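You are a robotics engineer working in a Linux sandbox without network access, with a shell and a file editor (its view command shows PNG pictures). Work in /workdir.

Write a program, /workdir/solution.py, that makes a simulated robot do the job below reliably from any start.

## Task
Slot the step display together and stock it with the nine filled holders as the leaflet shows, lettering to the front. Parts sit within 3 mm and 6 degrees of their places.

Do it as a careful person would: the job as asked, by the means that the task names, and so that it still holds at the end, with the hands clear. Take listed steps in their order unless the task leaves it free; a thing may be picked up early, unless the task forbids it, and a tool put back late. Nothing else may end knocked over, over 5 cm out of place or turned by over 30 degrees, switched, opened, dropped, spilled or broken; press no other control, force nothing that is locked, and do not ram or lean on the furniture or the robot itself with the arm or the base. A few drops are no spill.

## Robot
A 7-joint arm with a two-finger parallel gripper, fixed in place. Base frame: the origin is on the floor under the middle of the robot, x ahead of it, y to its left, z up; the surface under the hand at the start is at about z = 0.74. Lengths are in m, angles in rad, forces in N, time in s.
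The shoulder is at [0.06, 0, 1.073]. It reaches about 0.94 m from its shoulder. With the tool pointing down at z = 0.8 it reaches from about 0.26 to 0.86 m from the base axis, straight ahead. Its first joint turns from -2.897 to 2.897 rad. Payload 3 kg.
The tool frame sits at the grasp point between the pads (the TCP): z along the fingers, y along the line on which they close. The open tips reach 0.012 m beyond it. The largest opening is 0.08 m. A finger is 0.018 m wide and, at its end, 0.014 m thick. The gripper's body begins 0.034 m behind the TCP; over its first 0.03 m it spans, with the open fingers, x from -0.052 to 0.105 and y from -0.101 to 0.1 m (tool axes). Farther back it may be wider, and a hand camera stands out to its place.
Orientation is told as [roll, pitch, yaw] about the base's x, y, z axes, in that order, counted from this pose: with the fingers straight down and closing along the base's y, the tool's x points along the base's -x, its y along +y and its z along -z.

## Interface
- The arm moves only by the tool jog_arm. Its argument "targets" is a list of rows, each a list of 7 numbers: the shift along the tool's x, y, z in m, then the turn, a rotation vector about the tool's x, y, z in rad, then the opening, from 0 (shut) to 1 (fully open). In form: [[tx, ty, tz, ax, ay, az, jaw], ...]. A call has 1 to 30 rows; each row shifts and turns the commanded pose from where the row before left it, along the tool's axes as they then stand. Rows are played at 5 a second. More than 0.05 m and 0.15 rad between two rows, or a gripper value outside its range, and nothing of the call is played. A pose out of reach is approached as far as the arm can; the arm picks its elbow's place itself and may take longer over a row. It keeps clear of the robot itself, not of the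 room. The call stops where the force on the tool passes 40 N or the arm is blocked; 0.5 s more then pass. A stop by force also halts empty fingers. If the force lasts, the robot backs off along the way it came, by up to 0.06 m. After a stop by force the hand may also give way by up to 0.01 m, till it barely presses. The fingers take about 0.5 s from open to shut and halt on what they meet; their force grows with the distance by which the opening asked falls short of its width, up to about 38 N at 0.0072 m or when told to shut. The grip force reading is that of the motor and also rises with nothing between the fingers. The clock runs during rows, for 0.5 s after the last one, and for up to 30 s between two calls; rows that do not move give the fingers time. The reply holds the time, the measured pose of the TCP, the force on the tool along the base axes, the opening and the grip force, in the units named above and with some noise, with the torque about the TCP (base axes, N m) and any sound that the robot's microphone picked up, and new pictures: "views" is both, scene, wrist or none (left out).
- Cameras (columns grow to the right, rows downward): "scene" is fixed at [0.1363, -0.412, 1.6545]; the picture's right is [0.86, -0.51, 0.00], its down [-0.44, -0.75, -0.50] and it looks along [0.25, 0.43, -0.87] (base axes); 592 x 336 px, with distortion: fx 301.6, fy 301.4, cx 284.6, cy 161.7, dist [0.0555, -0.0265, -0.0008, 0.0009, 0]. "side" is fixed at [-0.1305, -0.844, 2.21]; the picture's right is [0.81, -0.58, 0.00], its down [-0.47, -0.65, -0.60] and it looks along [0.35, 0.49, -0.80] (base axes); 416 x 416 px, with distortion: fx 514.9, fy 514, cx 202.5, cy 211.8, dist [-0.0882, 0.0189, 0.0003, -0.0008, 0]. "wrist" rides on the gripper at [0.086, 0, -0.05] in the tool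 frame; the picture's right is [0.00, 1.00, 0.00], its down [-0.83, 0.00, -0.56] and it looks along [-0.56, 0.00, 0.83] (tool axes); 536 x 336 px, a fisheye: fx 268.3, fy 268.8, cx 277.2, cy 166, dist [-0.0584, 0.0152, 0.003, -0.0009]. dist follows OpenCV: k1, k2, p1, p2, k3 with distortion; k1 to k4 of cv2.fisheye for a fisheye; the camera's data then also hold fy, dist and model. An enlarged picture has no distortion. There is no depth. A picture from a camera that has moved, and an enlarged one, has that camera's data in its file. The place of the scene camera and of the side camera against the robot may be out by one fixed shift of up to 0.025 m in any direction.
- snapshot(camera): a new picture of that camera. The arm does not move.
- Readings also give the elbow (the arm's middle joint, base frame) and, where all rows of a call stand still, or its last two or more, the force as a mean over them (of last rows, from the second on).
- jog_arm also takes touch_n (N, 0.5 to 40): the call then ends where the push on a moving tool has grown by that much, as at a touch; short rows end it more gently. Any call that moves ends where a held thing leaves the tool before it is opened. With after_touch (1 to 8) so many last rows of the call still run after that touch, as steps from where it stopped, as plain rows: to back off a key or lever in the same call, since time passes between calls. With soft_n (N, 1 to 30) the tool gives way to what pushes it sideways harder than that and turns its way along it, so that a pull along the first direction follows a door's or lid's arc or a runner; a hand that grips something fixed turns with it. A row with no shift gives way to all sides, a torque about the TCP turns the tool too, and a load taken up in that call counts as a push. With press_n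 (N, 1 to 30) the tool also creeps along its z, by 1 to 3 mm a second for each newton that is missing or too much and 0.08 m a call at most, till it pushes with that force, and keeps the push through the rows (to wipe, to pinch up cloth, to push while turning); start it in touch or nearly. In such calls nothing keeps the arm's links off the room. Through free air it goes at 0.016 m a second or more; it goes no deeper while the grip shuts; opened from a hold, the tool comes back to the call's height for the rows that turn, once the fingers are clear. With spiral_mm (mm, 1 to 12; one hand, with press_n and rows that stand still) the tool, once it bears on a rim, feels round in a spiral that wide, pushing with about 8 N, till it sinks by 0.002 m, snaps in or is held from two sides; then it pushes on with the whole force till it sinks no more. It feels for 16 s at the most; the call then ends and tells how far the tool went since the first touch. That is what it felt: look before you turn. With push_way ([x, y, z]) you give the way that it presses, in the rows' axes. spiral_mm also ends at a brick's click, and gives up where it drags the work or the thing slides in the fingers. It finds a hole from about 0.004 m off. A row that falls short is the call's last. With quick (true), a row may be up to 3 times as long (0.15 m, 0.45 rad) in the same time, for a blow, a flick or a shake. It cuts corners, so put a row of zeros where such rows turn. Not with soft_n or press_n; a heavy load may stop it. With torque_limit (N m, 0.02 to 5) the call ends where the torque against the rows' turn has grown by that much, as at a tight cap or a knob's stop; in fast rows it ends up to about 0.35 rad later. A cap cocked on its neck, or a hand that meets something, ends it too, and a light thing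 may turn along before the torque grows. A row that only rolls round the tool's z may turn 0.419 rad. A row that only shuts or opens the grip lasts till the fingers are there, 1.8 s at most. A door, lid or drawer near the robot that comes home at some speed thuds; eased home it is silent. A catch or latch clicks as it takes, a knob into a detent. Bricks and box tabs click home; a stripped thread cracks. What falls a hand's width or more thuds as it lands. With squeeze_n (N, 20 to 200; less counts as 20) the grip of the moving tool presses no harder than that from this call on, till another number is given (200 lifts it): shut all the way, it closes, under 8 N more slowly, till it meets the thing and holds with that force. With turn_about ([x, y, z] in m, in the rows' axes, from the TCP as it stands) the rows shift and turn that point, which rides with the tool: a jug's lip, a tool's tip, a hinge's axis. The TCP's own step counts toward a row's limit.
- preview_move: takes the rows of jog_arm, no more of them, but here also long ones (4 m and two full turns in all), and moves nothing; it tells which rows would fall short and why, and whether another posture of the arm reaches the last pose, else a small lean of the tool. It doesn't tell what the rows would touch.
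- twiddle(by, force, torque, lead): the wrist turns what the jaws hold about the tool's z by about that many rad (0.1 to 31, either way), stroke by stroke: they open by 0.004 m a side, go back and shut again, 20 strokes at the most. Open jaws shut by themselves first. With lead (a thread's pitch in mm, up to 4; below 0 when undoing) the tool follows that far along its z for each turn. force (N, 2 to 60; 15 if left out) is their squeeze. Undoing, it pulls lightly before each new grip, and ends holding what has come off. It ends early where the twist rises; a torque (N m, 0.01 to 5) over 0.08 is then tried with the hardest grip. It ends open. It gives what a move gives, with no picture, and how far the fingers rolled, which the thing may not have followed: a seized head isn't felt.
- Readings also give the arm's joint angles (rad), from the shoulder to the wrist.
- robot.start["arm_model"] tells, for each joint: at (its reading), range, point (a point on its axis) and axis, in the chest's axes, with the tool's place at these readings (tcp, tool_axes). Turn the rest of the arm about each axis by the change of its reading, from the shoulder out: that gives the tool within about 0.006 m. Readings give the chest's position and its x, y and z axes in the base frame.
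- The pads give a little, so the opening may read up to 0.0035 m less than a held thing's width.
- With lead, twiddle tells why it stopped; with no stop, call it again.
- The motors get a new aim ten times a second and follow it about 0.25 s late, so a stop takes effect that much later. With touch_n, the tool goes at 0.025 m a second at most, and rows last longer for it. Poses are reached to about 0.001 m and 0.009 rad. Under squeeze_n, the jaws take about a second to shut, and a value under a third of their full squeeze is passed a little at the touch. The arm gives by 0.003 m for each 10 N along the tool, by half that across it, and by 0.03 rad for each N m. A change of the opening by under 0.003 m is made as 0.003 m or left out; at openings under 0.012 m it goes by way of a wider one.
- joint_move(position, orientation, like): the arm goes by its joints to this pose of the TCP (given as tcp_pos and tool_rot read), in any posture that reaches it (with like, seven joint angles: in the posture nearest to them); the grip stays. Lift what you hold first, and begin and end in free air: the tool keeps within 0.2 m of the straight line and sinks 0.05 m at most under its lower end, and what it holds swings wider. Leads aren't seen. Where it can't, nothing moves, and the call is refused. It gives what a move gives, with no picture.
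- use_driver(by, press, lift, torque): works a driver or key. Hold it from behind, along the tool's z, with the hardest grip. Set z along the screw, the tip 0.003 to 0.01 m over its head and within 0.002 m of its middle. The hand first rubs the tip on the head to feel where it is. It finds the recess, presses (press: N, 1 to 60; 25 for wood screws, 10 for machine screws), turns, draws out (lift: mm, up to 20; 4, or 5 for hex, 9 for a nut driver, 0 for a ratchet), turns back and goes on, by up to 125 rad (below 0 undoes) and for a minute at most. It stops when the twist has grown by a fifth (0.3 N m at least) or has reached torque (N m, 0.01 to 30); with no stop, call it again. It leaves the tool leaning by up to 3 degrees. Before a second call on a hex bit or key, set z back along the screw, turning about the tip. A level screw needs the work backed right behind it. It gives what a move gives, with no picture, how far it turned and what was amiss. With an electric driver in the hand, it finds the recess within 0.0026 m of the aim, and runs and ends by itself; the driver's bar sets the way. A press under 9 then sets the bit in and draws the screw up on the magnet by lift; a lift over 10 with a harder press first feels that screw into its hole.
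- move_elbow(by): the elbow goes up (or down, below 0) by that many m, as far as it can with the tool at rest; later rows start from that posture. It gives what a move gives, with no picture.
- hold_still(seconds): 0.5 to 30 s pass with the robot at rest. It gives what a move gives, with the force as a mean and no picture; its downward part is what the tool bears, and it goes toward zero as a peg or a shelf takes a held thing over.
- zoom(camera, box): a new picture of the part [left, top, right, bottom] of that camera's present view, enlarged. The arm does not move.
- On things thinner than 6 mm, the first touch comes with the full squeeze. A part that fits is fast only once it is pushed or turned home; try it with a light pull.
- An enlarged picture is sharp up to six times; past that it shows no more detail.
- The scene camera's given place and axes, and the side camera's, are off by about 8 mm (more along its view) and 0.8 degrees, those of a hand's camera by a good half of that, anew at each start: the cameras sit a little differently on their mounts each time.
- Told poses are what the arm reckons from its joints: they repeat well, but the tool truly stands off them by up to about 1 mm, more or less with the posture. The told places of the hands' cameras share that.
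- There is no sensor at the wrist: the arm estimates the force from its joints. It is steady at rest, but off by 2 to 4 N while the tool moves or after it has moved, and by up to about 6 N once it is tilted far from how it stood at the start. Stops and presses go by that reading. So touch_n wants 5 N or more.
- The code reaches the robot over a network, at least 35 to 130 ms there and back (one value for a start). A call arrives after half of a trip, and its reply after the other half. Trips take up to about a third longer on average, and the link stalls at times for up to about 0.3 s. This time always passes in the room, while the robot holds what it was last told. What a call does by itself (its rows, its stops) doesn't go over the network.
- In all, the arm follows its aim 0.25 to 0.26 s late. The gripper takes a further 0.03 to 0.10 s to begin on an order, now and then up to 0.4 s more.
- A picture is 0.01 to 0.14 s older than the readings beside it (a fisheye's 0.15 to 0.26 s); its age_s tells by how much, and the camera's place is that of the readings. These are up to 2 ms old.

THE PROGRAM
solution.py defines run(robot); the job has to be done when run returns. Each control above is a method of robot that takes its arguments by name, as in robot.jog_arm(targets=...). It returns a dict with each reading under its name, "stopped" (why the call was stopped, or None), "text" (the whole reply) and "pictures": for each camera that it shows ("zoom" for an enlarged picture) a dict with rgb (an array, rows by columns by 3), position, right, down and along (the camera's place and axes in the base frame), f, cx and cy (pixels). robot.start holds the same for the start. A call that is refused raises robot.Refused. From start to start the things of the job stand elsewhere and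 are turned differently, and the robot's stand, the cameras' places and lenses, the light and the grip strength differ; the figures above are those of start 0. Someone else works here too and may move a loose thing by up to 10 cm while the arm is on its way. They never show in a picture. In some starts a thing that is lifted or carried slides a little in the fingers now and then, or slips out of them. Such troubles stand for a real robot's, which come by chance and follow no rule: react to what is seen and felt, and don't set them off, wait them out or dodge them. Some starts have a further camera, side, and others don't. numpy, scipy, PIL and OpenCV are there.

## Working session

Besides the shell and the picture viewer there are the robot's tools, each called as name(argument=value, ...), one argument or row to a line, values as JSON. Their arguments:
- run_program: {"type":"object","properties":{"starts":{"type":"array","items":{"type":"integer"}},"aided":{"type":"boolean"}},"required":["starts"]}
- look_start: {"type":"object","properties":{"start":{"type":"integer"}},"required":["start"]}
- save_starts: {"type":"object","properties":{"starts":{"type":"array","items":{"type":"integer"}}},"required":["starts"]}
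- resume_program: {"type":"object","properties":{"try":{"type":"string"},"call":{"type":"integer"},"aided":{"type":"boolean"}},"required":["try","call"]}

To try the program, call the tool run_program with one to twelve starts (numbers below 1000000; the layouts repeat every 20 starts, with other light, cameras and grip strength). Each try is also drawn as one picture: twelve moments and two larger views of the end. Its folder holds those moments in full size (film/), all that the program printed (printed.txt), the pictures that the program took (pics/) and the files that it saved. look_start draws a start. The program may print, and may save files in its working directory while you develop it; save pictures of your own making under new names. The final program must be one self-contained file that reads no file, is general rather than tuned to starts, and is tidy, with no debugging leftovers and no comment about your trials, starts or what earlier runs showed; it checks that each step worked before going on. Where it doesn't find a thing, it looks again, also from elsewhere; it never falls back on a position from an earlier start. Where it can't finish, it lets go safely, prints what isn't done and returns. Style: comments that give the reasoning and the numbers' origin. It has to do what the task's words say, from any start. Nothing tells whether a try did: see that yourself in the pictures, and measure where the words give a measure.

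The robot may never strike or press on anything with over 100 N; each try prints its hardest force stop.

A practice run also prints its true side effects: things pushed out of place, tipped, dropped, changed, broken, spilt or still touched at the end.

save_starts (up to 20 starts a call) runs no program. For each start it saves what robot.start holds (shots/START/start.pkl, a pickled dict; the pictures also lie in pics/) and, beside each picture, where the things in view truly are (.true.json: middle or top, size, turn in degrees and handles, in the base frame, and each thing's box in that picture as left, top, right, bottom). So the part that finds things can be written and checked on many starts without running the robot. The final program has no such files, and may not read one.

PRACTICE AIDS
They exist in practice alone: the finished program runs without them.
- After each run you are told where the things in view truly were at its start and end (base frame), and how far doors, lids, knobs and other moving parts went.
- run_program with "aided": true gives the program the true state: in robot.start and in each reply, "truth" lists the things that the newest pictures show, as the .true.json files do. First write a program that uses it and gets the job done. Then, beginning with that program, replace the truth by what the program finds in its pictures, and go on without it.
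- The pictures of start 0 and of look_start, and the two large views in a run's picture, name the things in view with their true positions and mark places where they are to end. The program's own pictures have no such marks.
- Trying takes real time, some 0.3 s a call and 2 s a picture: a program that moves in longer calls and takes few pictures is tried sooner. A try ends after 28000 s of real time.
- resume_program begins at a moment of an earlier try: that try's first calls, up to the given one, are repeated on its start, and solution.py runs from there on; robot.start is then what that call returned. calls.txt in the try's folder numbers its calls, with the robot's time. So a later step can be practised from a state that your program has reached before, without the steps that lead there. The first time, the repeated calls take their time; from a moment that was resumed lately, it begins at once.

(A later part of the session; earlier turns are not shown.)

```bash
cd /workdir && cat src/g_handling.py
```

```text
# ---------------------------------------------------------------- handling

QUARTER = np.pi / 2
# The fingers open by this much more than they grip; by less where room is tight.
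SPARE, TIGHT = 12.0, 5.0
STEEPEST = 1.3          # a tool that leans further brings the wrist down to the table


class Handling:
    """How a kind of part is gripped and put in.

    grasps are tool poses in its frame and width is what the fingers close
    on. It goes in by depth, aimed within the tolerance, and at each of the
    offsets in turn where it doesn't go.
    """

    def __init__(self, grasps, width, depth, tolerance, offsets):
        self.grasps, self.width = grasps, width
        self.depth, self.tolerance, self.offsets = depth, tolerance, offsets


ACROSS = [(0, y) for y in (0, 0, 0.3, -0.3, 0, 0.55, -0.55, 0.2, -0.2, 0.8, -0.8)]
AROUND = [(0, 0)] * 2 + [(size * x, size * y) for size in (0.7, 1.4)
                         for x, y in ((0, 1), (0, -1), (1, 0), (-1, 0))]
# A panel is taken by its tall step and a rail by its top edge, with the camera
# looking along them; a shelf by the ribs either side of its middle pocket; a
# holder by its header. Slots have 0.35 of play a side and pockets 1, and the
# tolerances keep a part's ends within that.
HANDLING = {
    PANEL: Handling([tool_pose((56, 0, 72), 0, pitch) for pitch in (0.15, 0.3, 0.0, 0.45)], 6, 8,
                    (0.4, 0.13, 1.0, 0.005, 0.005, 0.0016), ACROSS),
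    RAIL: Handling([tool_pose((0, -side * 25, -9), side * QUARTER, 0.25) for side in (1, -1)], 4, 26,
                   (0.3, 0.3, 1.0, 0.005, 0.006, 0.003), AROUND),
    SHELF: Handling([tool_pose((0, 0, 8), 0)], 63, 8.5,
                    (0.35, 0.15, 1.0, 0.005, 0.008, 0.003), ACROSS),
    HOLDER: Handling([tool_pose((HEADER_X, 0, 112.5), side * QUARTER) for side in (1, -1)], 1, POCKET_DEPTH,
                     (0.3, 0.3, 1.0, 0.008, 0.008, 0.007), AROUND),
}
# Where a fallen part can be gripped: a point, the axis to close along and the width there.
HOLDS = {
    PANEL: [((56, 0, 74), 0, 56), ((56, 0, 84), 0, 56), ((20, 0, 25), 2, 66), ((-56, 0, 15.2), 2, 46.5),
            *(((x, 0, z), 1, 6) for x, z in ((56, 76), (0, 48), (74, 30), (0, 2), (-74, 15)))],
    RAIL: [((0, y, -13), axis, width) for y in (0, 30, -30, 72, -72, 95, -95) for axis, width in ((0, 4), (2, 26))],
    SHELF: [((0, y, -4.5), 0, 54) for y in (0, 45, -45, 90, -90)] + [((x, 29, -4.5), 2, 9) for x in (-17, 17, -31, 31)],
    HOLDER: [((0, 0, 55), 0, 33), ((HEADER_X, 0, 97), 0, 1), ((0, 0, 55), 1, 51), ((7, 0, 55), 1, 51),
             *(((x, y, 37), 2, HOLDER_BODY) for x, y in ((-5, 0), (0, 15), (0, -15)))],
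}
# The ways in which a part is put down: upright, or else so that it can be stood up next.
ON_SIDE, ON_FACE = [(QUARTER, 0, 0), (-QUARTER, 0, 0)], [(0, QUARTER, 0), (0, -QUARTER, 0)]
LIES = {shape: [pose(turn=turn) for turn in [(0, 0, 0), *turns]] for shape, turns in
        ((PANEL, ON_SIDE), (RAIL, ON_FACE), (SHELF, ON_SIDE), (HOLDER, ON_SIDE + ON_FACE))}


def lean(tool):
    return np.arccos(np.clip(-tool[2, 2], -1, 1))


def backed_off(tool, height):
    """The pose raised by a height, within the plane of the pads."""
    across = tool[:3, 1]
    return pose(height * ((0, 0, 1) - across[2] * across) / max(1 - across[2] ** 2, 0.4)) @ tool


def underside(tool, width, spare=SPARE):
    """Points of the hand, shut on a width and opened. All but the fingers keep 6 in hand."""
    hand = np.vstack([hand_outline(width), hand_outline(width + spare)])
    return transform(tool, hand) - np.outer(hand[:, 2] <= -34, (0, 0, 6))


def rested(shape, lie, grip, width):
    """A held part's pose over the origin when let go in a lie, or None if the hand is in the way.

    The finger tips stand out under a toppled rail, which drops the last few mm.
    """
    frame = lie @ pose(-shape.middle)
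    frame = raised(frame, -transform(frame, shape.corners)[:, 2].min())
    tool = frame @ inverse(grip)
    if lean(tool) < STEEPEST and underside(tool, width)[:, 2].min() > (-7 if shape is RAIL else -0.5):
        return frame
    return None


def can_topple(shape, grip):
    """Whether this is a rail, held by its edges so that it would balance on one pad."""
    return shape is RAIL and abs(grip[1, 2]) > 0.9 and abs(grip[2, 1]) < 0.2 and abs(transform(grip, RAIL.middle)[0]) < 6


def toppled(grip):
    """The grip once that rail has fallen on its face, towards the palm."""
    palmward = -np.sign(grip[2, 0])
    return grip @ pose((28 * palmward, 0, -13), (0, palmward * QUARTER, 0))


class Handler(Bench):
    """Taking parts, seeing how they are held, and putting them down."""

    def __init__(self, robot):
        super().__init__(robot)
        self.width = 0.0        # of the held part, between the pads
        self.retry = 0          # setbacks since a part last went home

    def grasps(self, part, place, others):
        """The usual ways to take a part and bring it to a place, easiest first."""
        handling = HANDLING[part.shape]

        def effort(grasp):
            return max(strain(raised(frame @ grasp, lift)) for frame in (part.pose, place) for lift in (0, 60))

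        return [grasp for grasp in sorted(handling.grasps, key=effort)
                if lean(tool := part.pose @ grasp) < 1 and abs(tool[2, 1]) < 0.6 and effort(grasp) < 1
                and underside(tool, handling.width)[:, 2].min() > self.floor + 0.8
                and hand_fits(tool, handling.width + SPARE, others, 1.5)]

    def pick(self, part, grasp, width, spare=SPARE):
        arm, name = self.arm, part.shape.name
        clear = np.clip(part.corners[:, 2].max() - (part.pose @ grasp)[2, 3], -8, 30) + 20
        above = backed_off(part.pose @ grasp, clear + 10)
        self.travel(above)
        arm.set_opening(width + spare)
        self.lower(above)
        picture = arm.look(part.corners)
        found = locate(part, [picture], self.parts, (6, 6, 0, 0, 0, 0.08), RESTING)
        note(" pick", found.support, difference(part.pose, found.pose) * U)  #D
        mistaken = (part.shape is HOLDER and part.tilt < 0.5
                    and read_holder(found, [picture], self.without(part))[0] != part.colour)
        if found.support < GLIMPSED + 0.04 or mistaken:
            self.lose(part)
            raise Setback(f"the {name} isn't where it was seen")
        part.pose = found.pose
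        arm.align(backed_off(part.pose @ grasp, clear), (0.8, 0.5, 1, 0.01, 0.01, 0.007))
        arm.go(backed_off(arm.tool, (part.pose @ grasp - arm.tool)[2, 3]), step=4, touch_n=TOUCH_N)
        note(" down", difference(arm.tool, part.pose @ grasp) * U, arm.reply["force"])  #D
        if (arm.tool - part.pose @ grasp)[2, 3] > 2:
            self.lose(part)
            raise Setback(f"the fingers don't get round the {name}")
        self.held, self.grip, self.width = part, inverse(arm.tool) @ part.pose, width
        arm.set_opening(0)
        note(" shut", arm.gap, arm.reply["finger_force"], arm.reply["force"])  #D
        if not self.holding():
            self.lose(self.let_go())
            raise Setback(f"the fingers have missed the {name}")

    def holding(self):
        """The thinnest thing, a header, reads 0.5 or more."""
        return self.held is not None and self.arm.gap > min(0.4 * self.width, 2)

    def measure_grip(self, picture):
        """See where the held part is: it may have slid or swung between the pads. Tells whether it shows."""
        shape, tool, others = self.held.shape, picture.tool, self.without(self.held)
        doubt = 2.7 if shape is RAIL else 1.0       # a rail is seen edge-on

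        def fit(start):
            part = refine(Part(shape, start), [picture], others, tool, start, (0.5, 0.5, 0.5, 0.005, 0.006, 0.004))
            # A slide needs better proof than none; a swing or a slide towards the palm still better.
            change = difference(tool, part.pose @ inverse(self.grip))
            part.support -= (doubt * min(0.015 * norm(change[[0, 2]]), 0.03) + min(2 * abs(change[4]), 0.04)
                             + 0.006 * doubt ** 2 * max(-change[2] - 1, 0))
            return part

        found = unmoved = fit(tool @ self.grip)
        searches = [(0, (30, 0, 30, 0, 0, 0))]
        searches += [(swing, (12, 0, 12, 0, 0.08, 0)) for swing in sorted(np.linspace(-0.6, 0.6, 9), key=abs)]
        for swing, span in searches:
            if swing and found is unmoved and found.support > 0.65:
                break
            rough = locate(Part(shape, tool @ pose(turn=(0, swing, 0)) @ self.grip), [picture], others,
                           span, (20, 0.5, 20, 0.005, 0.005 + span[4], 0.004), tool)
            # Along the line of sight one edge is easily taken for the next.
            sight = rough.middle - picture.pose[:3, 3]
            found = best([found, *(fit(pose(shift * sight / norm(sight)) @ rough.pose) for shift in range(-6, 7, 2))])
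        note("  grip", found.support, difference(tool, found.pose @ inverse(self.grip)) * U, self.arm.gap, "MOVED" * bool((abs(difference(tool, found.pose @ inverse(self.grip)) * U) > [2, 2, 2, 20, 20, 20]).any()))  #D
        if found.support < SEEN - 0.03 * doubt:
            return False
        self.held.pose, self.grip = found.pose, inverse(tool) @ found.pose
        return True

    def load_picture(self, *points):
        if not self.holding():
            raise Setback(f"the {self.held.shape.name} has left the fingers")
        load = transform(self.arm.tool @ self.grip, self.held.shape.corners)
        return self.arm.look(np.vstack([load, *points]), margin=40 if points else 25)

    def look_at_load(self, *points):
        """A picture of the held part and the points; it updates the grip."""
        picture = self.load_picture(*points)
        if not self.measure_grip(picture):
            raise Setback(f"the {self.held.shape.name} isn't held as it should be")
        return picture

    def let_go(self):
        """The fingers first open just enough for the part to settle between them."""
        arm, width = self.arm, max(self.arm.gap, self.width)
        for spare in (3, SPARE):
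            arm.set_opening(width + spare)
        part, self.held = self.held, None
        part.pose = arm.tool @ self.grip
        return part

    def withdraw(self):
        self.arm.go(backed_off(self.arm.tool, 45), step=15)


class Hold:
    """A way to grip a fallen part, and the grip that it gives once the fingers have shut."""

    def __init__(self, part, tool, width, spare, grip):
        self.tool, self.width, self.spare, self.grip = tool, width, spare, grip
        self.via = [backed_off(tool, height) for height in (80, 0, 80)]
        self.topples = can_topple(part.shape, grip)
        self.last = (toppled(grip), HANDLING[RAIL].width) if self.topples else (grip, width)
        self.stands = rested(part.shape, np.eye(4), *self.last) is not None


class Rescuer(Handler):
    """Bringing fallen parts back to where they can be taken in the usual way."""

    def holds(self, part, others):
        """The ways to get the fingers round a part as it lies, the handiest first.

        Fingers that can't lean with the part close level, and so turn it
        level. After a setback the order is shuffled a little.
        """
        relief, random, found = Relief(others, self.floor, 2), np.random.default_rng(self.retry), []
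        for (rank, (point, axis, width)), side in itertools.product(enumerate(HOLDS[part.shape]), (1, -1)):
            x, y, z = side * part.pose[:3, axis]
            if abs(z) > 0.72:
                continue
            frame, slope = pose(transform(part.pose, point), (0, 0, np.arctan2(-x, y))), np.arcsin(z)
            for turn, pitch in itertools.product([0, slope][:1 + (abs(z) > 0.02)], np.linspace(-1.2, 1.2, 17)):
                tool = frame @ pose(turn=(slope - turn, 0, 0)) @ tool_pose((0, 0, 0), 0, pitch)
                spare = min(TIGHT + round(abs(turn) * (30 if width < 10 else 10)), FULL_OPENING - width)
                lift = max(0.8 - relief.gaps(underside(tool, width, spare)).min(), 0)
                tool = backed_off(tool, lift)
                # The pads' lowest corner has to get past the point.
                if lift > 12 * np.cos(pitch) + 9 * abs(np.sin(pitch)) - 0.5 or strain(raised(tool, 60)) > 0.9:
                    continue
                levelled = frame @ pose(turn=(-turn, 0, 0)) @ inverse(frame) @ part.pose
                hold = Hold(part, tool, width, spare, inverse(tool) @ levelled)
                effort = max(lean(tool), lean(inverse(hold.last[0]))) if hold.stands else lean(tool) + 3
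                effort += 0.08 * rank + 2 * abs(turn) + 0.02 * lift + 0.3 * strain(tool)
                found.append((effort + random.uniform(0, 0.7) * max(self.retry - 1, 0), hold))
        for _, hold in sorted(found, key=lambda entry: entry[0]):
            if all(hand_fits(backed_off(hold.tool, height), hold.width + hold.spare, [part, *others], 0.4)
                   for height in (0, 12, 30)):
                yield hold

    def blockers(self, part):
        """The fewest loose parts that have to give way for the hand to get at a part."""
        reliefs = {other: Relief([other], self.floor, 4) for other in self.loose if other is not part}
        options = [(not hold.stands, [other for other, relief in reliefs.items()
                                      if relief.gaps(underside(hold.tool, hold.width, hold.spare)).min() < 0])
                   for hold in itertools.islice(self.holds(part, self.without(*self.loose)), 30)]
        options = [option for option in options if option[1]]
        return min(options, key=lambda option: 2 * option[0] + len(option[1]), default=(0, []))[1]

    def free_places(self, part, frame, grip, width, others, highest):
        """Poses on the mat, nearest first, where a part would rest firmly, with room for the hand."""
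        shape = part.shape
        exact, widened = Relief(others, self.floor), Relief(others, self.floor, 6)
        size = np.ptp(transform(frame, shape.corners), axis=0)
        # Something flat may bridge battens; something tall needs level ground all round.
        needed, border = (0.01, 0) if size[2] < size[:2].min() / 4 else (1.0, 5)
        quadrant = np.array(list(itertools.product(*(np.linspace(min(5, side / 4), side / 2 + border, int(side / 8) + 2)
                                                     for side in size[:2]), [0])))
        sole = quadrant * np.array([(1, 1, 0), (1, -1, 0), (-1, 1, 0), (-1, -1, 0)])[:, None]
        places = []
        for yaw in heading(self.mat) + np.arange(12) * np.pi / 6:
            turn, spots = pose(turn=(0, 0, yaw)), self.mat_grid(9, 0).reshape(-1, 3)
            feet = spots[:, None, None] + transform(turn, sole)
            spots[:, 2] = -widened.gaps(feet).min(axis=(1, 2))
            borne = (exact.gaps(feet) + spots[:, 2, None, None] < 0.6).mean(axis=2).min(axis=1)
            spots = spots[(borne >= needed) & self.on_mat(feet, 8).all(axis=(1, 2)) & (spots[:, 2] < highest)]
            hand = underside(turn @ frame @ inverse(grip), width)
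            hand[:, 2] = np.maximum(hand[:, 2], 0.5)
            places += [pose(spot) @ turn @ frame for spot in spots[widened.gaps(spots[:, None] + hand).min(axis=1) > 0]]
        # Should it fall over again, it is better off in the open.
        roomy, start = Relief(others, self.floor, 30), part.corners

        def effort(place):
            corners = transform(place, shape.corners)
            crowded = roomy.gaps(transform(place, shape.outline[::8])).min() < -1
            return norm(corners - start).mean() + 2 * place[2, 3] + 100 * crowded - 60 * self.on_mat(corners, 40).all()

        return sorted(places, key=effort)

    def resting_place(self, part, grip, width, room, via=()):
        """Where to put a part down so that it can be taken on from there, or None.

        A plate that is held on edge, and can't be stood up, is let go
        leaning so that it falls flat. A panel doesn't stay standing when
        the pads leave its edges.
        """
        shape, (highest, obstacles) = part.shape, room
        others, lies = [*self.without(part), *obstacles], LIES[shape][shape is PANEL and width > 10:]
        tipped = max((tool_pose((0, 0, 0), 0, 0, roll) @ pose(-grip[:3, 3]) @ grip for roll in (0.4, -0.4)),
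                     key=lambda lie: lie[2, 2])
        for lie in lies + [tipped] * (width < 10):
            frame = rested(shape, lie, grip, width)
            places = [] if frame is None else self.free_places(part, frame, grip, width, others, highest)
            places = (Part(shape, place) for place in places if strain(raised(place @ inverse(grip), 30)) < 0.3)
            for there in itertools.islice(distinct(places, 45), 25):
                if there.tilt < 0.05:
                    usable = self.grasps(there, there.pose, others)
                else:
                    usable = lie is tipped or any(hold.stands for hold in itertools.islice(self.holds(there, others), 3))
                tool = there.pose @ inverse(grip)
                if usable and self.arm.reaches(*via, raised(tool, 80), tool):
                    return there.pose
        return None

    def topple(self):
        """Let a rail that is held by its edges fall on its face between the pads.

        The hand rolls until the rail stands on the lower pad and leans to
        the palm by 0.27, well past the 0.15 at which it tips.
        """
        arm, relief = self.arm, Relief(self.without(self.held), self.floor, 15)
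        roll = np.sign(self.grip[1, 2]) * (QUARTER + 0.27)
        tools = [tool_pose(spot, bearing(spot) + yaw, 0, roll)
                 for spot in transform(self.mat, [(0, y, 0) for y in range(-240, 241, 60)])
                 for yaw in (0, 0.4, -0.4, 2.7, 3.1)]
        tools = [raised(tool, 10 - relief.gaps(underside(tool, self.width)).min()) for tool in tools]
        tools.sort(key=lambda tool: tool[2, 3] - relief.gaps(ring(tool[:3, 3] * (1, 1, 0), 60)).min())
        for tool in tools:
            if stretch(tool) < EASY_STRETCH and arm.reaches(tool):
                self.carry(tool)
                arm.settle()
                arm.set_opening(self.width + 4)
                self.grip, self.width = toppled(self.grip), HANDLING[RAIL].width
                arm.glance()  #D
                arm.set_opening(0)
                note(" toppled", arm.gap, arm.tool[2, 3] - self.floor)  #D
                return

    def put_down(self, room):
        """Put the held part on free ground or, failing that, on whatever is under it."""
        arm, part = self.arm, self.held
        seen = self.measure_grip(self.load_picture())
        place = self.resting_place(part, self.grip, self.width, room)
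        if place is not None:
            self.carry(place @ inverse(self.grip))
            seen = self.measure_grip(self.load_picture()) or seen
        # The finger tips stop short of the ground; a part that doesn't show goes down by touch.
        depth = Relief(self.without(part), self.floor).gaps(underside(arm.tool, self.width)).min() - 0.5
        if place is not None and seen:
            goal = place @ inverse(self.grip)
            goal = at_height(goal, max(goal[2, 3] - 1, arm.tool[2, 3] - depth))
            if not arm.go(raised(goal, 8), step=5, touch_n=TOUCH_N):
                arm.align(raised(goal, 8), (2, 2, 2, 0.015, 0.015, 0.015))
            depth = (arm.tool - goal)[2, 3]
        arm.rise(-depth, step=3, touch_n=TOUCH_N)
        note(" set down", seen, None if place is None else difference(place, arm.tool @ self.grip) * U, arm.reply["force"])  #D
        self.lose(self.let_go())
        self.withdraw()

    def take_up(self, part, hold):
        arm, steep = self.arm, np.sign(part.pose[2, 2])
        grasp = inverse(part.pose) @ hold.tool
        self.pick(part, grasp, hold.width, hold.spare)
        self.grip = self.grip @ grasp @ hold.grip
        arm.rise(14, step=7)
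        if part.shape is RAIL and arm.gap < 10 < hold.width:
            # A rail that leant may snap flat between the pads, its higher edge to the palm.
            grips = [self.grip @ pose(RAIL.middle, turn) @ pose(-RAIL.middle) for turn in ON_FACE]
            self.grip, self.width = min(grips, key=lambda grip: steep * grip[2, 2]), HANDLING[RAIL].width
        elif hold.topples:
            self.topple()
```

```bash
cd /workdir && cat src/h_job.py
```

```text
# --------------------------------------------------------------------- job


class Seat:
    """A place in the display, in the base's frame, and what belongs there."""

    def __init__(self, name, shape, colour, position):
        self.name, self.shape, self.colour, self.pose = name, shape, colour, pose(position)
        # A panel would hide its own slot, so it is held beside it for the
        # picture. A shelf keeps off the next step, which is 1 behind it.
        self.hover = pose((-8 * (shape is SHELF), -0.15 * position[1] * (shape is PANEL), HANDLING[shape].depth + 10))

    def takes(self, part):
        return part.shape is self.shape and part.colour == self.colour


def leaflet_steps():
    """The leaflet's steps after the first, which is the base as it lies."""
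    tiers = list(zip(("front", "middle", "back"), STEP_X, STEP_Z))
    panels = [Seat(f"{side} side panel", PANEL, "plain", (0, y, 0))
              for side, y in (("right", -PANEL_Y), ("left", PANEL_Y))]
    # Rails go in from the front, so that the palm never hangs over a higher one.
    rails = [Seat(f"{tier} rail", RAIL, colour, (x + NOTCH_X, 0, z))
             for (tier, x, z), colour in zip(tiers, ("green", "plain", "plain"))]
    # So do the shelves: one that slips then lands on another, not on the bare steps.
    shelves = [Seat(f"{tier} shelf", SHELF, "plain", (x, 0, z + SHELF_THICKNESS)) for tier, x, z in tiers]
    rows = [[Seat(f"{colour} holder ({tier} {side})", HOLDER, colour, (x, y, z + SHELF_THICKNESS - POCKET_DEPTH))
             for side, y in zip(("right", "centre", "left"), POCKET_Y)]
            for (tier, x, z), colour in zip(tiers[::-1], ("yellow", "blue", "pink"))]
    return [panels, rails, shelves, *rows]


class Job(Rescuer):
    def __init__(self, robot):
        super().__init__(robot)
        self.steps = leaflet_steps()
        self.most = 0           # parts that have been home at one time

    def free_seats(self):
        """For each of the leaflet's unfinished steps, the seats still to fill."""
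        filled = [part.seat for part in self.seated]
        return [seats for step in self.steps if (seats := [seat for seat in step if seat not in filled])]

    def to_come(self):
        """The parts that the display still lacks, as they will stand."""
        return [Part(seat.shape, self.base.pose @ seat.pose) for seats in self.free_seats() for seat in seats]

    def measure_seat(self, seat, picture):
        """The seat's pose, from the parts that it is cut into.

        Seat and held part are measured in one picture, so that the errors of
        the arm and of the camera's mount cancel.
        """
        if seat.shape is HOLDER:
            members = [part for part in self.seated if part.shape is SHELF and part.seat.pose[0, 3] == seat.pose[0, 3]]
        else:
            members = [part for part in self.seated if part.shape is PANEL and seat.shape is not PANEL]
            members += [self.base] * (seat.shape is not SHELF)
        found = self.fit_display(members, [picture], (3, 3, 0, 0, 0, 0), (1, 1, 0.3, 0.002, 0.002, 0.003),
                                 self.base.pose @ seat.pose)
        note("  seat", found.support, difference(self.base.pose @ seat.pose, found.pose @ seat.pose) * U)  #D
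        if found.support < GLIMPSED:
            raise Setback(f"the place of the {seat.name} isn't seen clearly")
        return found.pose @ seat.pose

    def sink(self, place, offset):
        """One try at lowering the held part into a place. Tells whether it got there.

        The margins grow with the depth: a rail's height in the fingers is the least sure.
        """
        arm, handling = self.arm, HANDLING[self.held.shape]
        depth = handling.depth
        arm.align(place @ pose((*offset, depth + 2.5)), handling.tolerance, self.grip)
        arm.rise((place - arm.tool @ self.grip)[2, 3] - max(0.7, 0.14 * depth - 0.5), step=1.5, touch_n=TOUCH_N)
        note(" sink", offset, difference(place, arm.tool @ self.grip) * U, arm.reply["force"])  #D
        if (arm.tool @ self.grip - place)[2, 3] < max(2.5, 0.27 * depth):
            # Caught at one end, a part would have given way in the fingers.
            self.look_at_load(place[:3, 3])
            proud = transform(inverse(place), self.held.corners) - self.held.shape.corners
            note("  proud", proud[:, 2].min(), proud[:, 2].max())  #D
            if proud[:, 2].max() < min(0.45 * depth + 0.5, 8):
                return True
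        arm.rise((place - arm.tool @ self.grip)[2, 3] + depth + 6, step=6)
        return False

    def insert(self, seat):
        handling, hover, nominal = HANDLING[seat.shape], seat.hover, self.grip
        # A holder comes in low, from the front and from its free side.
        beside = [np.sign(seat.pose[1, 3] - part.seat.pose[1, 3]) for part in self.seated
                  if seat.takes(part) and abs(seat.pose[1, 3] - part.seat.pose[1, 3]) < 60]
        entry = pose((-8, 12 * sum(beside), 0)) @ hover if seat.shape is HOLDER else hover
        self.carry(self.base.pose @ seat.pose @ entry @ inverse(self.grip))
        before = self.base.pose @ inverse(self.grip)
        if not self.follow_display([self.look_at_load(self.base.corners)]):
            raise Setback("the display isn't where it was")
        place = self.base.pose @ seat.pose
        if norm(difference(nominal, self.grip)[3:]) > 0.25:
            raise Setback(f"the {seat.shape.name} has swung in the fingers")
        if abs(difference(before, self.base.pose @ inverse(self.grip))).max() > 2:
            self.carry(place @ entry @ inverse(self.grip))
        for offset in handling.offsets:
            self.lower(place @ hover @ inverse(self.grip))
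            place = self.measure_seat(seat, self.look_at_load(transform(place, seat.shape.corners)))
            if self.sink(place, offset):
                break
        else:
            raise Setback(f"the {seat.name} doesn't go in")
        part = self.let_go()
        part.pose, part.seat = self.base.pose @ seat.pose, seat
        self.withdraw()
        if not self.sits(part, [self.arm.look(part.corners)], place):
            self.lose(part)
            raise Setback(f"the {seat.name} doesn't seem to sit in its place")

    def sits(self, part, pictures, place):
        """Whether a part shows in its place, and no pose well beside that fits clearly better."""
        others = self.without(part)
        home = refine(Part(part.shape, place), pictures, others, place, place, (0.7, 0.7, 0.4, 0.004, 0.004, 0.01))
        found = locate(home, pictures, others, (4, 4, 8, 0, 0, 0), (3, 3, 3, 0.05, 0.05, 0.05))
        astray = norm(found.corners - home.corners).max() > 6 and found.support > home.support + 0.1
        note(" placed", part.shape.name, home.support, found.support, difference(place, home.pose) * U, norm(found.corners - home.corners).max())  #D
        return home.support > GLIMPSED and not astray

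    def inspect(self):
        """Check from two sides that the parts which nothing holds down still sit in their places."""
        target = transform(self.base.pose, (0, 0, 90))
        pictures = [self.view(target, 140, 270, heading(self.base.pose) + yaw, 0.1) for yaw in (0.9, -0.9)]
        self.follow_display(pictures)
        kinds = [step[0].shape for step in self.steps if any(part.seat in step for part in self.seated)]
        for part in self.seated:
            # A fallen part may hide one that is in its place.
            shown = sum(len(visible_edges(picture, part, self.parts)[0]) for picture in pictures)
            if part.shape is kinds[-1] and shown > 60 and not self.sits(part, pictures, part.pose):
                self.lose(part)

    def find_lost(self):
        """Look for each lost part where it was last seen, and then all round that."""
        while self.lost:
            last = self.lost[0]
            hints = [self.base.pose @ seat.pose for seat in self.free_seats()[0] if seat.shape is last.shape]
            for spot in [last.middle, *ring(last.middle, 190)[self.retry % 2::2]]:
                part = self.search(last, hints, spot, 0.35 * (self.retry % 3 - 1))
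                if part.support > SEEN:
                    break
            else:
                self.lost.append(self.lost.pop(0))
                raise Setback(f"a {last.shape.name} is nowhere to be seen")
            self.lost.pop(0)
            for seat in itertools.chain(*self.free_seats()):
                place = self.base.pose @ seat.pose
                if seat.takes(part) and norm(part.corners - transform(place, seat.shape.corners)).max() < 2.5:
                    part.pose, part.seat = place, seat
            self.parts.append(part)

    def take_stock(self):
        if self.mat is None:
            self.find_mat()
        pictures = self.overview(max(self.retry - 1, 0))
        if self.base is None or not (self.follow_display(pictures) or self.loose or self.seated):
            self.find_base(pictures)
        known = self.loose
        self.find_lost()
        # What has fallen may have pushed other parts, or knocked them over.
        for part in known:
            found = locate(part, pictures, self.parts, (6, 6, 0, 0, 0, 0.06), RESTING)
            note("  still", part.shape.name, found.support, norm(found.corners - part.corners).max())  #D
            if found.support < GLIMPSED:
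                self.lose(part)
            else:
                part.pose = found.pose
        if self.seated:
            self.inspect()
        self.find_lost()
        self.survey(pictures)

    def astray(self, part):
        """Whether a loose part lies tipped, or on another, or where the stocked display would shut it in."""
        if part.tilt > 0.05 or any(overlapping(part, other) and other.middle[2] < part.middle[2]
                                   for other in [self.base, *self.loose]):
            return True
        stocking = self.free_seats()[0][0].shape is HOLDER
        return stocking and not self.grasps(part, part.pose, self.without(part) + self.to_come())

    def room_for(self, part):
        """How high a part may be put down and what it must keep clear of: the next to go in may lie anywhere."""
        if part.shape is not HOLDER and self.free_seats()[0][0].takes(part):
            return self.floor + 20, []
        return self.floor + RACK_HEIGHT + 1, self.to_come()

    def rescue(self, part, keep_clear=()):
        """Bring a part that lies astray one move nearer to its place. Tells whether a way was found."""
        arm, others, (highest, obstacles) = self.arm, self.without(part), self.room_for(part)
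        room = highest, [*obstacles, *keep_clear]
        if part.colour == "green":
            self.face_lettering_forward(part)
        holds = (hold for hold in self.holds(part, others) if arm.reaches(*hold.via))
        holds = list(itertools.islice(holds, 12))
        # Panels and rails don't stand well alone, so they go straight in if the hand has room there.
        for hold, seat in itertools.product(holds, self.free_seats()[0][:{PANEL: 2, RAIL: 1}.get(part.shape, 0)]):
            grip, width = hold.last
            tools = [self.base.pose @ seat.pose @ place @ inverse(grip) for place in (np.eye(4), seat.hover)]
            if (seat.takes(part) and hold.stands and strain(raised(tools[0], 40)) < 0.9
                    and all(hand_fits(tool, width + SPARE, others, 2) for tool in tools)
                    and arm.reaches(*hold.via, raised(tools[0], 60), tools[0])):
                note("== RESCUE to", seat.name, hold.width, lean(hold.tool), lean(tools[0]))  #D
                self.take_up(part, hold)
                self.insert(seat)
                return True
        for hold in holds:
            if self.resting_place(part, *hold.last, room, hold.via) is not None:
                note("== RESCUE", part.shape.name, hold.width, hold.stands, lean(hold.tool), hold.tool[2, 1], inverse(hold.grip)[:3, 3])  #D
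                self.take_up(part, hold)
                self.put_down(room)
                return True
        note("!! no rescue", part.shape.name, len(holds))  #D
        elbow_room = Part(ELBOW_ROOM, pose(part.middle, (0, 0, heading(self.mat))))
        return not keep_clear and any(self.rescue(other, [elbow_room]) for other in self.blockers(part))

    def advance(self, seats):
        """Put one part into one of the seats, or first clear up a part that lies astray."""
        shape = seats[0].shape
        # The nearest go first and so make room; but the right slot is the
        # easier to reach, so it gets the panel that is harder to.
        wanted = sorted(filter(seats[0].takes, self.loose),
                        key=lambda part: norm(part.middle - self.base.middle), reverse=shape is PANEL)
        for parts in (sorted(filter(self.astray, self.loose), key=lambda part: -part.middle[2]), wanted):
            for part in filter(seats[0].takes, parts):
                place = self.base.pose @ seats[0].pose
                if part.colour == "green" and self.grasps(part, part.pose, self.without(part)):
                    self.face_lettering_forward(part)
                for grasp in self.grasps(part, place, self.without(part)):
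                    if part.tilt > 0.05 and not self.arm.reaches(*(backed_off(part.pose @ grasp, by) for by in (80, 0))):
                        continue
                    # A row of holders fills towards the camera, which so sees the free pocket.
                    seat = seats[-1 if shape is HOLDER and (grasp @ MOUNT)[1, 3] < 0 else 0]
                    note("==", seat.name, self.arm.reply["time_s"])  #D
                    self.pick(part, grasp, HANDLING[shape].width)
                    self.look_at_load()
                    self.arm.rise(RACK_HEIGHT + 12, step=8)
                    return self.insert(seat)
            if any(map(self.rescue, parts)):
                return self.find_lost()
        raise Setback(f"no part for the {seats[0].name} is in sight and in reach")

    def build(self):
        while steps := self.free_seats():
            count = len(self.seated)
            # Each part that lies astray may take two moves to clear up.
            for _ in range(14):
                self.advance(steps[0])
                if len(self.seated) > count:
                    break
            else:
                raise Setback(f"the {steps[0][0].name} can't be brought upright")
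            if len(self.seated) > self.most:
                self.retry, self.most = 0, len(self.seated)
        self.inspect()
        if self.lost:
            raise Setback("a holder has left its place")

    def free_hand(self):
        """After a setback: put down what is still held, note where a part has fallen, and draw back."""
        arm = self.arm
        arm.settle()
        if self.holding():
            self.put_down(self.room_for(self.held))
        elif self.held:
            part, self.held = self.held, None
            part.pose = arm.tool @ self.grip
            self.lose(part)
        clear = backed_off(arm.tool, 30)
        arm.go(*(drawn_in(at_height(clear, max(clear[2, 3], self.floor + height)), max(stretch(arm.tool), EASY_STRETCH))
                 for height in (0, 170)), step=20)

    def work(self):
        """Go on until it is done, or until six tries in a row have brought no further part home."""
        while self.retry < 9:
            try:
                if self.retry:
                    self.free_hand()
                if self.retry < 7:
                    self.take_stock()
                    self.build()
                return
            except (Setback, self.robot.Refused) as reason:
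                print("Setback:", reason)
                note("!! SETBACK", reason)  #D
                self.retry += 1


def run(robot):
    job = Job(robot)
    job.work()
    undone = [seat.name for seats in job.free_seats() for seat in seats]
    print("Not done: " + ", ".join(undone) if undone else "Done.")
```

```bash
cd /workdir && cat src/f_bench.py src/dd_fallen.py
```

```text
# ------------------------------------------------------------------- bench

HALF_TURN = pose(turn=(0, 0, np.pi))
KIT = {SHELF: 3, RAIL: 3, HOLDER: 9, PANEL: 2}     # the easiest to spot first
# From close by, a true fit has a support of 0.65 or more, and a chance one
# 0.5 at the most. From far off, thin edges blur and a true fit may have less.
SEEN, GLIMPSED = 0.56, 0.44
RESTING = (5, 5, 0.5, 0.004, 0.004, 0.1)     # spread of a part that stands level
TOUCH_N = 7.0           # the force reading wanders by up to 4 N


def ring(middle, radius):
    angles = np.arange(12) * np.pi / 6
    return middle + radius * np.c_[np.cos(angles), np.sin(angles), 0 * angles]


@functools.lru_cache
def hand_outline(opening):
    return outline([*hand_boxes(opening), *BEHIND_LENS])


def hand_fits(tool, opening, parts, margin):
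    """Whether the hand keeps clear of the parts."""
    boxes = np.array([*hand_boxes(opening), *BEHIND_LENS])
    edges = transform(tool, hand_outline(opening))
    return not any(inside(transform(inverse(part.pose), edges), part.shape.boxes, margin).any()
                   or inside(transform(inverse(tool) @ part.pose, part.shape.outline), boxes, margin).any()
                   for part in parts if norm(part.middle - tool[:3, 3]) < 350)


def cheapest_way(costs, heights, first, last):
    """The cells of the cheapest way across a grid of stages, rows and columns.

    A step costs its length, the climb (in cells) included, times the cell's cost.
    """
    index, graph = np.arange(costs.size).reshape(costs.shape), 0
    for move in itertools.product((0, 1), (-1, 0, 1), (-1, 0, 1)):
        here = index[tuple(slice(max(-by, 0), size - max(by, 0)) for by, size in zip(move, index.shape))].ravel()
        there = here + np.dot(move, index.strides) // index.itemsize
        length = norm(move) + abs(heights.flat[there] - heights.flat[here])
        graph = graph + csr_matrix((length * costs.flat[there], (here, there)), (costs.size, costs.size))
    before = dijkstra(graph, indices=index[first], return_predecessors=True)[1]
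    way = [index[last]]
    while before[way[-1]] >= 0:
        way.append(before[way[-1]])
    return np.unravel_index(way[::-1], costs.shape)


class Bench:
    """What is on the mat, and how to look at it and move over it."""

    def __init__(self, robot):
        self.robot, self.arm = robot, Arm(robot)
        self.mat, self.base, self.parts = None, None, []
        self.lost = []                          # parts to be looked for, as last seen
        self.held, self.grip = None, None       # a part, and its pose in the tool frame

    @property
    def floor(self):
        return self.base.pose[2, 3] - BASE_THICKNESS if self.base else MAT_Z

    @property
    def seated(self):
        return [part for part in self.parts if part.seat]

    @property
    def loose(self):
        return [part for part in self.parts if part.shape in KIT and not part.seat]

    def without(self, *parts):
        return [other for other in self.parts if other not in parts]

    def lose(self, part):
        self.parts, part.seat = self.without(part), None
        self.lost.append(part)

    def on_mat(self, points, margin):
        return (abs(transform(inverse(self.mat), points)[..., :2]) < np.divide(MAT_SIZE, 2) - margin).all(axis=-1)

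    def mat_grid(self, spacing, border):
        axes = [np.arange(-side / 2 - border, side / 2 + border, spacing) for side in MAT_SIZE]
        cells = np.stack(np.meshgrid(*axes, [0], indexing="ij"), axis=-1)[:, :, 0]
        return transform(at_height(self.mat, 0), cells)

    def travel(self, goal):
        """Up, across and down with 20 to spare, pausing at the corners so that they aren't cut."""
        relief = Relief(self.parts + self.lost, self.floor, 20)
        hand = np.vstack([hand_outline(0), hand_outline(FULL_OPENING)])

        def clear_height(tool):
            return tool[2, 3] + 20 - relief.gaps(transform(tool, hand)).min()

        start, goal = self.arm.tool, at_height(goal, max(goal[2, 3], clear_height(goal)))
        limit = max(stretch(start), stretch(goal), EASY_STRETCH)
        height = max(clear_height(drawn_in(tool, limit)) for tool in [start, *between(start, goal, 20)])
        up, over = (at_height(tool, max(height, tool[2, 3])) for tool in (start, goal))
        limit = max(stretch(up), stretch(over), EASY_STRETCH)
        self.arm.go(up, up, *(drawn_in(tool, limit) for tool in between(up, over, 36)), over, goal)

    def carry(self, goal):
        """Bring the loaded tool over a goal by the way on which the load would fall least far.

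        The load keeps 4 further above things than it can slide down, which is 20 at most.
        """
        start, shape, others = self.arm.tool, self.held.shape, self.without(self.held)
        middle = transform(self.grip, shape.middle)
        load = transform(self.grip, shape.outline) - middle
        hand, slide = hand_outline(self.arm.gap) - middle, np.clip(12 - middle[2] - load[:, 2].min(), 4, 20)
        grid = self.mat_grid(10, 100)
        exact, widened = Relief(others, self.floor), Relief(others, self.floor, 10)
        stages = [pose(-tool[:3, 3]) @ tool for tool in [start, *between(start, goal, np.inf)]]
        heights, costs = np.zeros((2, len(stages), *grid.shape[:2]))
        limit = max(stretch(start), stretch(goal), EASY_STRETCH)
        for stage, height, cost in zip(stages, heights, costs):
            height[:] = np.maximum(*(spare - widened.gaps(grid[:, :, None] + transform(stage, points)).min(axis=2)
                                     for points, spare in ((load, slide + 4), (hand, 10))))
            fall = height + exact.gaps(grid[:, :, None] + transform(stage, load) * (1, 1, 0)).max(axis=2)
            tools = np.tile(stage @ pose(-middle), (*height.shape, 1, 1))
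            tools[..., :3, 3] += grid + height[..., None] * (0, 0, 1)
            cost[:] = (fall + transform(stage, load)[:, 2].min() + 100 * ~self.on_mat(grid, 30)
                       + 100 * np.maximum(stretch(tools) - limit, 0))
        first, last = (np.unravel_index(norm((grid - transform(tool, middle))[..., :2]).argmin(), grid.shape[:2])
                       for tool in (start, goal))
        cells = cheapest_way(costs, heights / 10, (0, *first), (len(stages) - 1, *last))
        way = [pose(grid[row, column]) @ stages[stage] @ pose(-middle) for stage, row, column in zip(*cells)]
        levels = heights[cells] + [tool[2, 3] for tool in way]
        levels[[0, -1]] = np.maximum(levels[[0, -1]], (start[2, 3], goal[2, 3]))
        # The way climbs before it goes on, and has no dips.
        levels = np.minimum(np.maximum.accumulate(levels), np.maximum.accumulate(levels[::-1])[::-1])
        way = map(at_height, [start, *way[1:-1], goal], maximum_filter(levels, 3))
        note("  carry", len(levels), levels.max() - self.floor)  #D
        self.arm.go(*way, at_height(goal, levels[-1]), step=20)

    def lower(self, goal):
        """Down among the parts, slowly enough to stop at a touch."""
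        if self.arm.go(goal, step=5, touch_n=TOUCH_N):
            raise Setback("something is in the way")

    def view(self, target, radius, distance, yaw, pitch):
        tool = viewpoint(target, distance, yaw, pitch)
        if tool is not None:
            self.travel(tool)
        return self.arm.look(ring(target, radius))

    def find_mat(self):
        """Roughly from the first pictures or from a sweep, then from right above it."""
        mat = find_mat([Picture(shot, np.eye(4)) for shot in self.robot.start["pictures"].values()])
        sweep = [SHOULDER * (1, 1, 0) + (480 * np.cos(angle), 480 * np.sin(angle), MAT_Z)
                 for angle in (0.4, -0.5, 1.3, -1.4, 2.2, -2.2)]
        while mat is not None or sweep:
            target = sweep.pop(0) if mat is None else mat[:3, 3]
            self.travel(viewpoint(target, 470, bearing(target) if mat is None else heading(mat), 0.35))
            guess, mat = mat, find_mat([self.arm.glance()])
            if guess is not None and mat is not None:
                self.mat = mat
                return
        raise Setback("the mat with the parts isn't in sight")

    def overview(self, retry):
        """Steep and slanting pictures of the whole mat; on a retry, from other places."""
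        rows, distance = ((240, 0, -240), 430) if retry < 2 else ((300, 100, -100, -300), 350)
        yaw = heading(self.mat) + (0, 0.3, -0.3)[retry % 3]
        return [self.view(transform(self.mat, (0, y, 10)), 210, distance, yaw, pitch)
                for index, y in enumerate(rows) for pitch in (0.0, 0.5)[::(-1) ** index]]

    def find_base(self, pictures):
        """Find the bare base and calibrate the hand camera on it."""
        fits = []
        for picture in pictures:
            matches = Plan([picture], self.mat, np.add(MAT_SIZE, 30), 4.0).matches(BASE, standing(BASE, MAT_Z))
            fits += [locate(match, [picture], [], (8, 8, 14, 0, 0, 0.03), (20, 20, 20, 0.01, 0.01, 0.05))
                     for match in itertools.islice(distinct(matches, 20), 3) if match.support > 0.28]
        if not fits:
            raise Setback("the base isn't in sight")
        found = best(fits).pose
        yaw = heading(found) + np.pi * (found[:3, 0] @ self.mat[:3, 0] < 0)
        base = Part(BASE, pose(found[:3, 3], (0, 0, yaw)))
        middle = base.pose[:3, 3]
        # Opposite yaws reveal the camera's shift, differing distances its tilt.
        views = [self.view(middle, 135, distance, bearing(middle) + yaw, pitch)
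                 for yaw, pitch, distance in ((-1.57, 0, 360), (-1.57, 0.55, 300), (0, 0, 240),
                                              (1.57, 0.55, 300), (1.57, 0, 360), (3.1, 0.4, 330))]
        if not calibrate(base, pictures + views, self.arm.camera_error):
            raise Setback("the base isn't seen clearly")
        self.base, mat = base, find_mat(pictures)
        self.mat = at_height(self.mat if mat is None else mat, self.floor)
        self.parts = [base, Part(LEAFLET, self.mat)]

    def fit_display(self, members, pictures, span, spread, pivot=None):
        """The base's pose as these members of the display show it."""
        whole = joined([(part.shape, part.seat.pose[:3, 3] if part.seat else np.zeros(3)) for part in members])
        return locate(Part(whole, self.base.pose), pictures, self.without(*members), span, spread, pivot)

    def follow_display(self, pictures):
        """The base lies loose on the mat: see whether it has been moved, and where to."""
        members = [self.base] + [part for part in self.seated if part.shape in (PANEL, SHELF)]
        before = copy.copy(self.base)
        for reach in (8, 110, 20, 8):
            found = self.fit_display(members, pictures, (reach, reach, 0, 0, 0, reach / 200), RESTING)
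            self.base.pose = pose((*found.pose[:2, 3], before.pose[2, 3]), (0, 0, heading(found.pose)))
            note("  display", reach, found.support, difference(before.pose, found.pose) * U)  #D
            if reach == 8 and found.support > GLIMPSED:
                break
        # A small change may as well be the arm's own error in this posture.
        if found.support < GLIMPSED or norm(self.base.corners - before.corners).max() < 2:
            self.base.pose = before.pose
        for part in self.seated:
            part.pose = self.base.pose @ part.seat.pose
        return found.support > GLIMPSED

    def identify(self, ways, pictures):
        """Choose among fits of one part, put its front to the front and name its colour."""
        if ways[0].shape is HOLDER:
            for way in ways:
                way.colour, agreement = read_holder(way, pictures, self.parts)
                way.support += 0.2 * (agreement - 0.5)
            return best(ways)
        # The few edges of a shelf's underside fit its top as well.
        part = max(ways, key=lambda way: way.support + 0.07 * way.pose[2, 2] * (way.shape is SHELF))
        if part.shape.symmetric and part.pose[:3, 1] @ self.base.pose[:3, 1] < 0:
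            part.pose = part.pose @ HALF_TURN
        green = part.shape is RAIL and tints(part, RAIL_FACES, pictures, self.parts)[:, 0].sum() < 0
        part.colour = "green" if green else "plain"
        return part

    def survey(self, pictures):
        """Find the parts that haven't been seen yet: first those that are plain to see, then the rest."""
        plan = Plan(pictures, self.mat, np.add(MAT_SIZE, 180), 2.0)
        doubtful, known = [], self.loose
        for shape in filter(self.missing, KIT):
            matches = plan.matches(shape, standing(shape, self.floor + RACK_HEIGHT * (shape is SHELF)))
            for match in itertools.islice(distinct(filter(self.vacant, matches), 8), self.missing(shape) + 12):
                ways = [match.pose, match.pose @ HALF_TURN][:1 + (shape is HOLDER)]
                part = self.identify([locate(Part(shape, way), pictures, self.parts, (3, 3, 0, 0, 0, 0.04), RESTING)
                                      for way in ways], pictures)
                note("  found", shape.name, part.colour, match.support, part.support, difference(self.base.pose, part.pose))  #D
                (self.parts if part.support > SEEN else doubtful).append(part)
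                if not self.missing(shape):
                    break
        for part in sorted(doubtful, key=lambda part: -part.support):
            if part.support > GLIMPSED and self.missing(part.shape) and self.vacant(part):
                self.parts.append(part)
        self.parts += [Part(RACKS[part.shape], at_height(part.pose, self.floor))
                       for part in self.loose if part.shape in RACKS and part not in known]

    def missing(self, shape):
        return KIT[shape] - sum(part.shape is shape for part in self.parts + self.lost)

    def vacant(self, match):
        return not any(overlapping(match, part) for part in self.parts)

    def search(self, part, hints, spot, turn):
        """Look from four sides for a part that lies any way up near a spot, and again where it seems to be."""
        for radius in (150, 80):
            spot = np.r_[spot[:2], np.clip(spot[2], self.floor, self.floor + 60)]
            pictures = [self.view(spot, radius + 50, radius + 180, bearing(spot) + turn + yaw, pitch)
                        for yaw, pitch in ((-1.4, -0.05), (0, 0.42), (0, -0.1), (1.5, -0.05))]
            fits = find_fallen(part, [part.pose, *hints], pictures, self.parts, self.mat, spot, radius)
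            part = self.identify(fits, pictures)
            note(" SEARCH", part.shape.name, part.colour, part.support, transform(inverse(self.base.pose), part.middle), part.pose[2, :3], part.middle)  #D
            if part.support < GLIMPSED:
                break
            spot = part.middle
        return part

    def face_lettering_forward(self, board):
        """Turn the name board's frame so that its front is the lettered face."""
        spots = np.stack(np.meshgrid([-2.0], np.arange(-80, 80, 0.5), np.arange(-20, -5, 1.0)), axis=-1)[:, 0]
        faces = []
        for way in (board.pose, board.pose @ HALF_TURN):
            if way[2, 0] > 0.3:     # it faces down, so the other face decides
                faces.append(Part(RAIL, way, 0.1))
                continue
            picture = self.view(board.middle, 80, 160, heading(way), -0.15)
            red = np.log(picture.colours(picture.project(transform(way, spots)))[..., 0] + 10)
            # Letters make the face alternate from light to dark along its length.
            contrast = (gaussian_filter1d(red, 1, axis=0) - gaussian_filter1d(red, 12, axis=0)).std()
            faces.append(Part(RAIL, way, contrast))
            note(" lettering", contrast)  #D
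            if contrast > 0.13:     # about 0.18 with letters, 0.05 without
                break
        board.pose = best(faces).pose


# ------------------------------------------------------------ fallen parts

FACES = Rotation.create_group("O")      # the 24 ways in which a box can lie


def clues(picture, parts, mat):
    """What the known parts, the base first, don't explain in an enlarged picture.

    The first two layers are the edge field. The third is 1 where something
    covers mat or base, 0 on known parts and -1 everywhere else.
    """
    inner = corners_of(box(*(around(0, side - 20) for side in MAT_SIZE), (0, 0)))
    solids = [(transform(part.pose, corners_of(block + [[-0.5], [0.5]])), 3 - (part.shape is BASE))
              for part in parts for block in part.shape.boxes]
    grounds = np.zeros(picture.rgb.shape[:2], np.uint8)
    for corners, ground in [(transform(mat, inner), 1), *solids]:
        cv2.fillConvexPoly(grounds, cv2.convexHull(np.clip(picture.project(corners), -3e4, 3e4).astype(np.int32)), ground)
    logs = np.log(cv2.medianBlur(picture.rgb, 5).astype(np.float32) + 8)
    tint, covered = logs[..., [0, 2]] - logs[..., [1]], np.zeros(grounds.shape, np.float32)
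    for area in filter(np.any, (grounds == 1, grounds == 2)):
        covered[area] = np.clip(norm(tint[area] - np.median(tint[area], axis=0)) / 0.06 - 2, -1, 1)
    fresh = (cv2.dilate(covered, np.ones((5, 5))) > -0.5).astype(np.uint8)
    for part in parts:
        points, normals, scale = visible_edges(picture, part, parts)
        pixels, along = picture.project(points), 2 * scale[:, None] * normals[:, ::-1] * (-1, 1)
        cv2.polylines(fresh, np.stack([pixels - along, pixels + along], axis=1).round().astype(np.int32), False, 0, 3)
    covered[grounds == 0] = -1
    return np.dstack([edge_field(picture, 1.0) * fresh[..., None], covered])


def find_fallen(lost, hints, pictures, parts, mat, near, radius):
    """The likeliest fits, any way up, of a lost part that lies within the radius of a point.

    Random poses that rest on the known parts climb towards the clues, which
    are blurred less from round to round. The best few are fitted in full,
    and so are the hinted poses.
    """
    random = np.random.default_rng(0)
    shape, middle = lost.shape, lost.shape.middle
    chosen = random.permutation(np.flatnonzero(shape.outward.any(axis=1)))[:90]
    points, tangents, outward = shape.points[chosen] - middle, shape.tangents[chosen], shape.outward[chosen]
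    bulk = random.uniform(shape.corners[0], shape.corners[-1], (200, 3))
    bulk = bulk[inside(bulk, shape.boxes)]
    # mm that the part's ends move for a radian about each of its axes.
    levers = np.sqrt((shape.corners[0] - middle) ** 2 @ (1 - np.eye(3)))
    layers = [clues(picture, parts, mat) for picture in pictures]

    def scores(turns, places, blur, count):
        lowest = (turns.as_matrix()[:, 2] @ points.T).min(axis=1) + places[:, 2]
        total = 0.1 * np.minimum(lowest - mat[2, 3] + blur, 0)      # nothing sinks into the mat
        for picture, layer in zip(pictures, layers):
            sigma = blur * picture.focal[0] / norm(near - picture.pose[:3, 3])
            # Blur spreads a line; gain and widening keep its peak.
            edges = sigma * cv2.GaussianBlur(layer[..., :2], None, sigma)
            edges /= np.maximum(norm(edges), 1)[..., None]
            covered = cv2.GaussianBlur(maximum_filter(layer[..., 2], 2 * int(0.7 * sigma) + 1), None, sigma)
            for rows in np.array_split(np.arange(len(places)), len(places) // 2000 + 1):
                axes = (turns[rows].inv().as_matrix() @ picture.pose[:3, :3]).astype(np.float32)
                origin = transform(inverse(picture.pose), places[rows, None]).astype(np.float32)

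                def pixels(local):
                    seen = local.astype(np.float32) @ axes + origin
                    flat = seen[..., :2] / np.maximum(seen[..., 2:], 1)
                    return (flat * picture.focal + picture.middle).astype(np.float32)

                at = pixels(points[:count])
                dx, dy = np.moveaxis(pixels(points[:count] + tangents[:count]) - at, -1, 0)
                field = cv2.remap(edges.astype(np.float32), at, None, cv2.INTER_LINEAR)
                agreement = (field[..., 0] * (dy ** 2 - dx ** 2) - field[..., 1] * 2 * dx * dy) / (dx ** 2 + dy ** 2 + 0.01)
                facing = (origin @ axes.transpose(0, 2, 1) * outward[:count] < 0).any(axis=2)
                cover = cv2.remap(covered, pixels(bulk[:24] - middle), None, cv2.INTER_LINEAR)
                total[rows] += (agreement * facing).mean(axis=1) + 0.3 * cover.mean(axis=1)
        return total / len(pictures)

    count = 120000
    leans = random.normal(0, 0.45, (count, 3)) * (1, 1, 0) * random.uniform(0, 1, (count, 1)) ** 2
    # Half of the poses are square to how the part was last seen, and half are close by.
    yaws = (heading(lost.pose) + random.normal(0, random.choice([0.08, 3], (count, 1)))) * (0, 0, 1)
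    turns = Rotation.from_rotvec(yaws) * Rotation.from_rotvec(leans) * FACES[random.integers(24, size=count)]
    places = near + random.normal(0, radius, (count, 3)) * random.choice([0.15, 0.5], (count, 1))
    relief = Relief(parts, mat[2, 3])
    places[:, 2] -= relief.gaps(0.95 * points[:40] @ turns.inv().as_matrix() + places[:, None]).min(axis=1)
    score = scores(turns, places, 8.0, 40)
    for blur, keep in ((8, 1500), (6, 1000), (5, 700), (4, 500), (3, 300), (2.5, 200), (2, 150), (1.5, 100), (1, 100), (1, 100)):
        parents = np.repeat(np.argsort(-score)[:keep], 40)
        steps = random.normal(0, blur, (len(parents), 6)) * random.choice([0, 0, 1, 1, 2.5], (len(parents), 6))
        steps[::40] = 0
        places = places[parents] + turns[parents].apply(steps[:, :3])
        turns = turns[parents] * Rotation.from_rotvec(steps[:, 3:] / levers)
        score = scores(turns, places, blur, 50 if blur > 3 else 90)
        fittest = score.reshape(keep, 40).argmax(axis=1) + 40 * np.arange(keep)
        turns, places, score = turns[fittest], places[fittest], score[fittest]

    def fit(start):
        part = locate(Part(shape, start), pictures, parts, (3, 3, 3, 0, 0, 0), (5, 5, 5, *(5 / levers)),
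                      start @ pose(middle))
        # The table's edge looks much like a rail, but it lies lower than the mat's 6.
        solid = transform(part.pose, np.vstack([shape.outline, bulk]))
        part.support -= 0.03 * max(mat[2, 3] - 7 - solid[:, 2].min(), 0)
        part.support -= 2 * sum(inside(transform(inverse(other.pose), solid), other.shape.boxes, -1).mean()
                                for other in parts if other.shape is not LEAFLET)
        return part

    rough = (Part(shape, pose(places[index], turns[index].as_rotvec()) @ pose(-middle), score[index])
             for index in np.argsort(-score))
    rough = list(itertools.islice(distinct(rough, 8), 10))
    fits = [*map(fit, hints), *(fit(part.pose) for part in rough)]
    note("  fallen", [p.support for p in rough], [p.support for p in fits])  #D
    found = best(fits)
    # A thin part's fit easily takes one of its edges for the next.
    for step in random.normal(0, 1.5, (12, 6)) * (1, 1, 1, *(levers < 60)):
        found = best([found, fit(found.pose @ pose(middle + step[:3], step[3:] / levers) @ pose(-middle))])
    # The outline is much the same when the part's body is turned over.
    body = np.array([0, 0, HOLDER_BODY / 2]) if shape is HOLDER else middle
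    return [found] + [fit(found.pose @ pose(body, np.pi * axis) @ pose(-body)) for axis in np.eye(3)]
```

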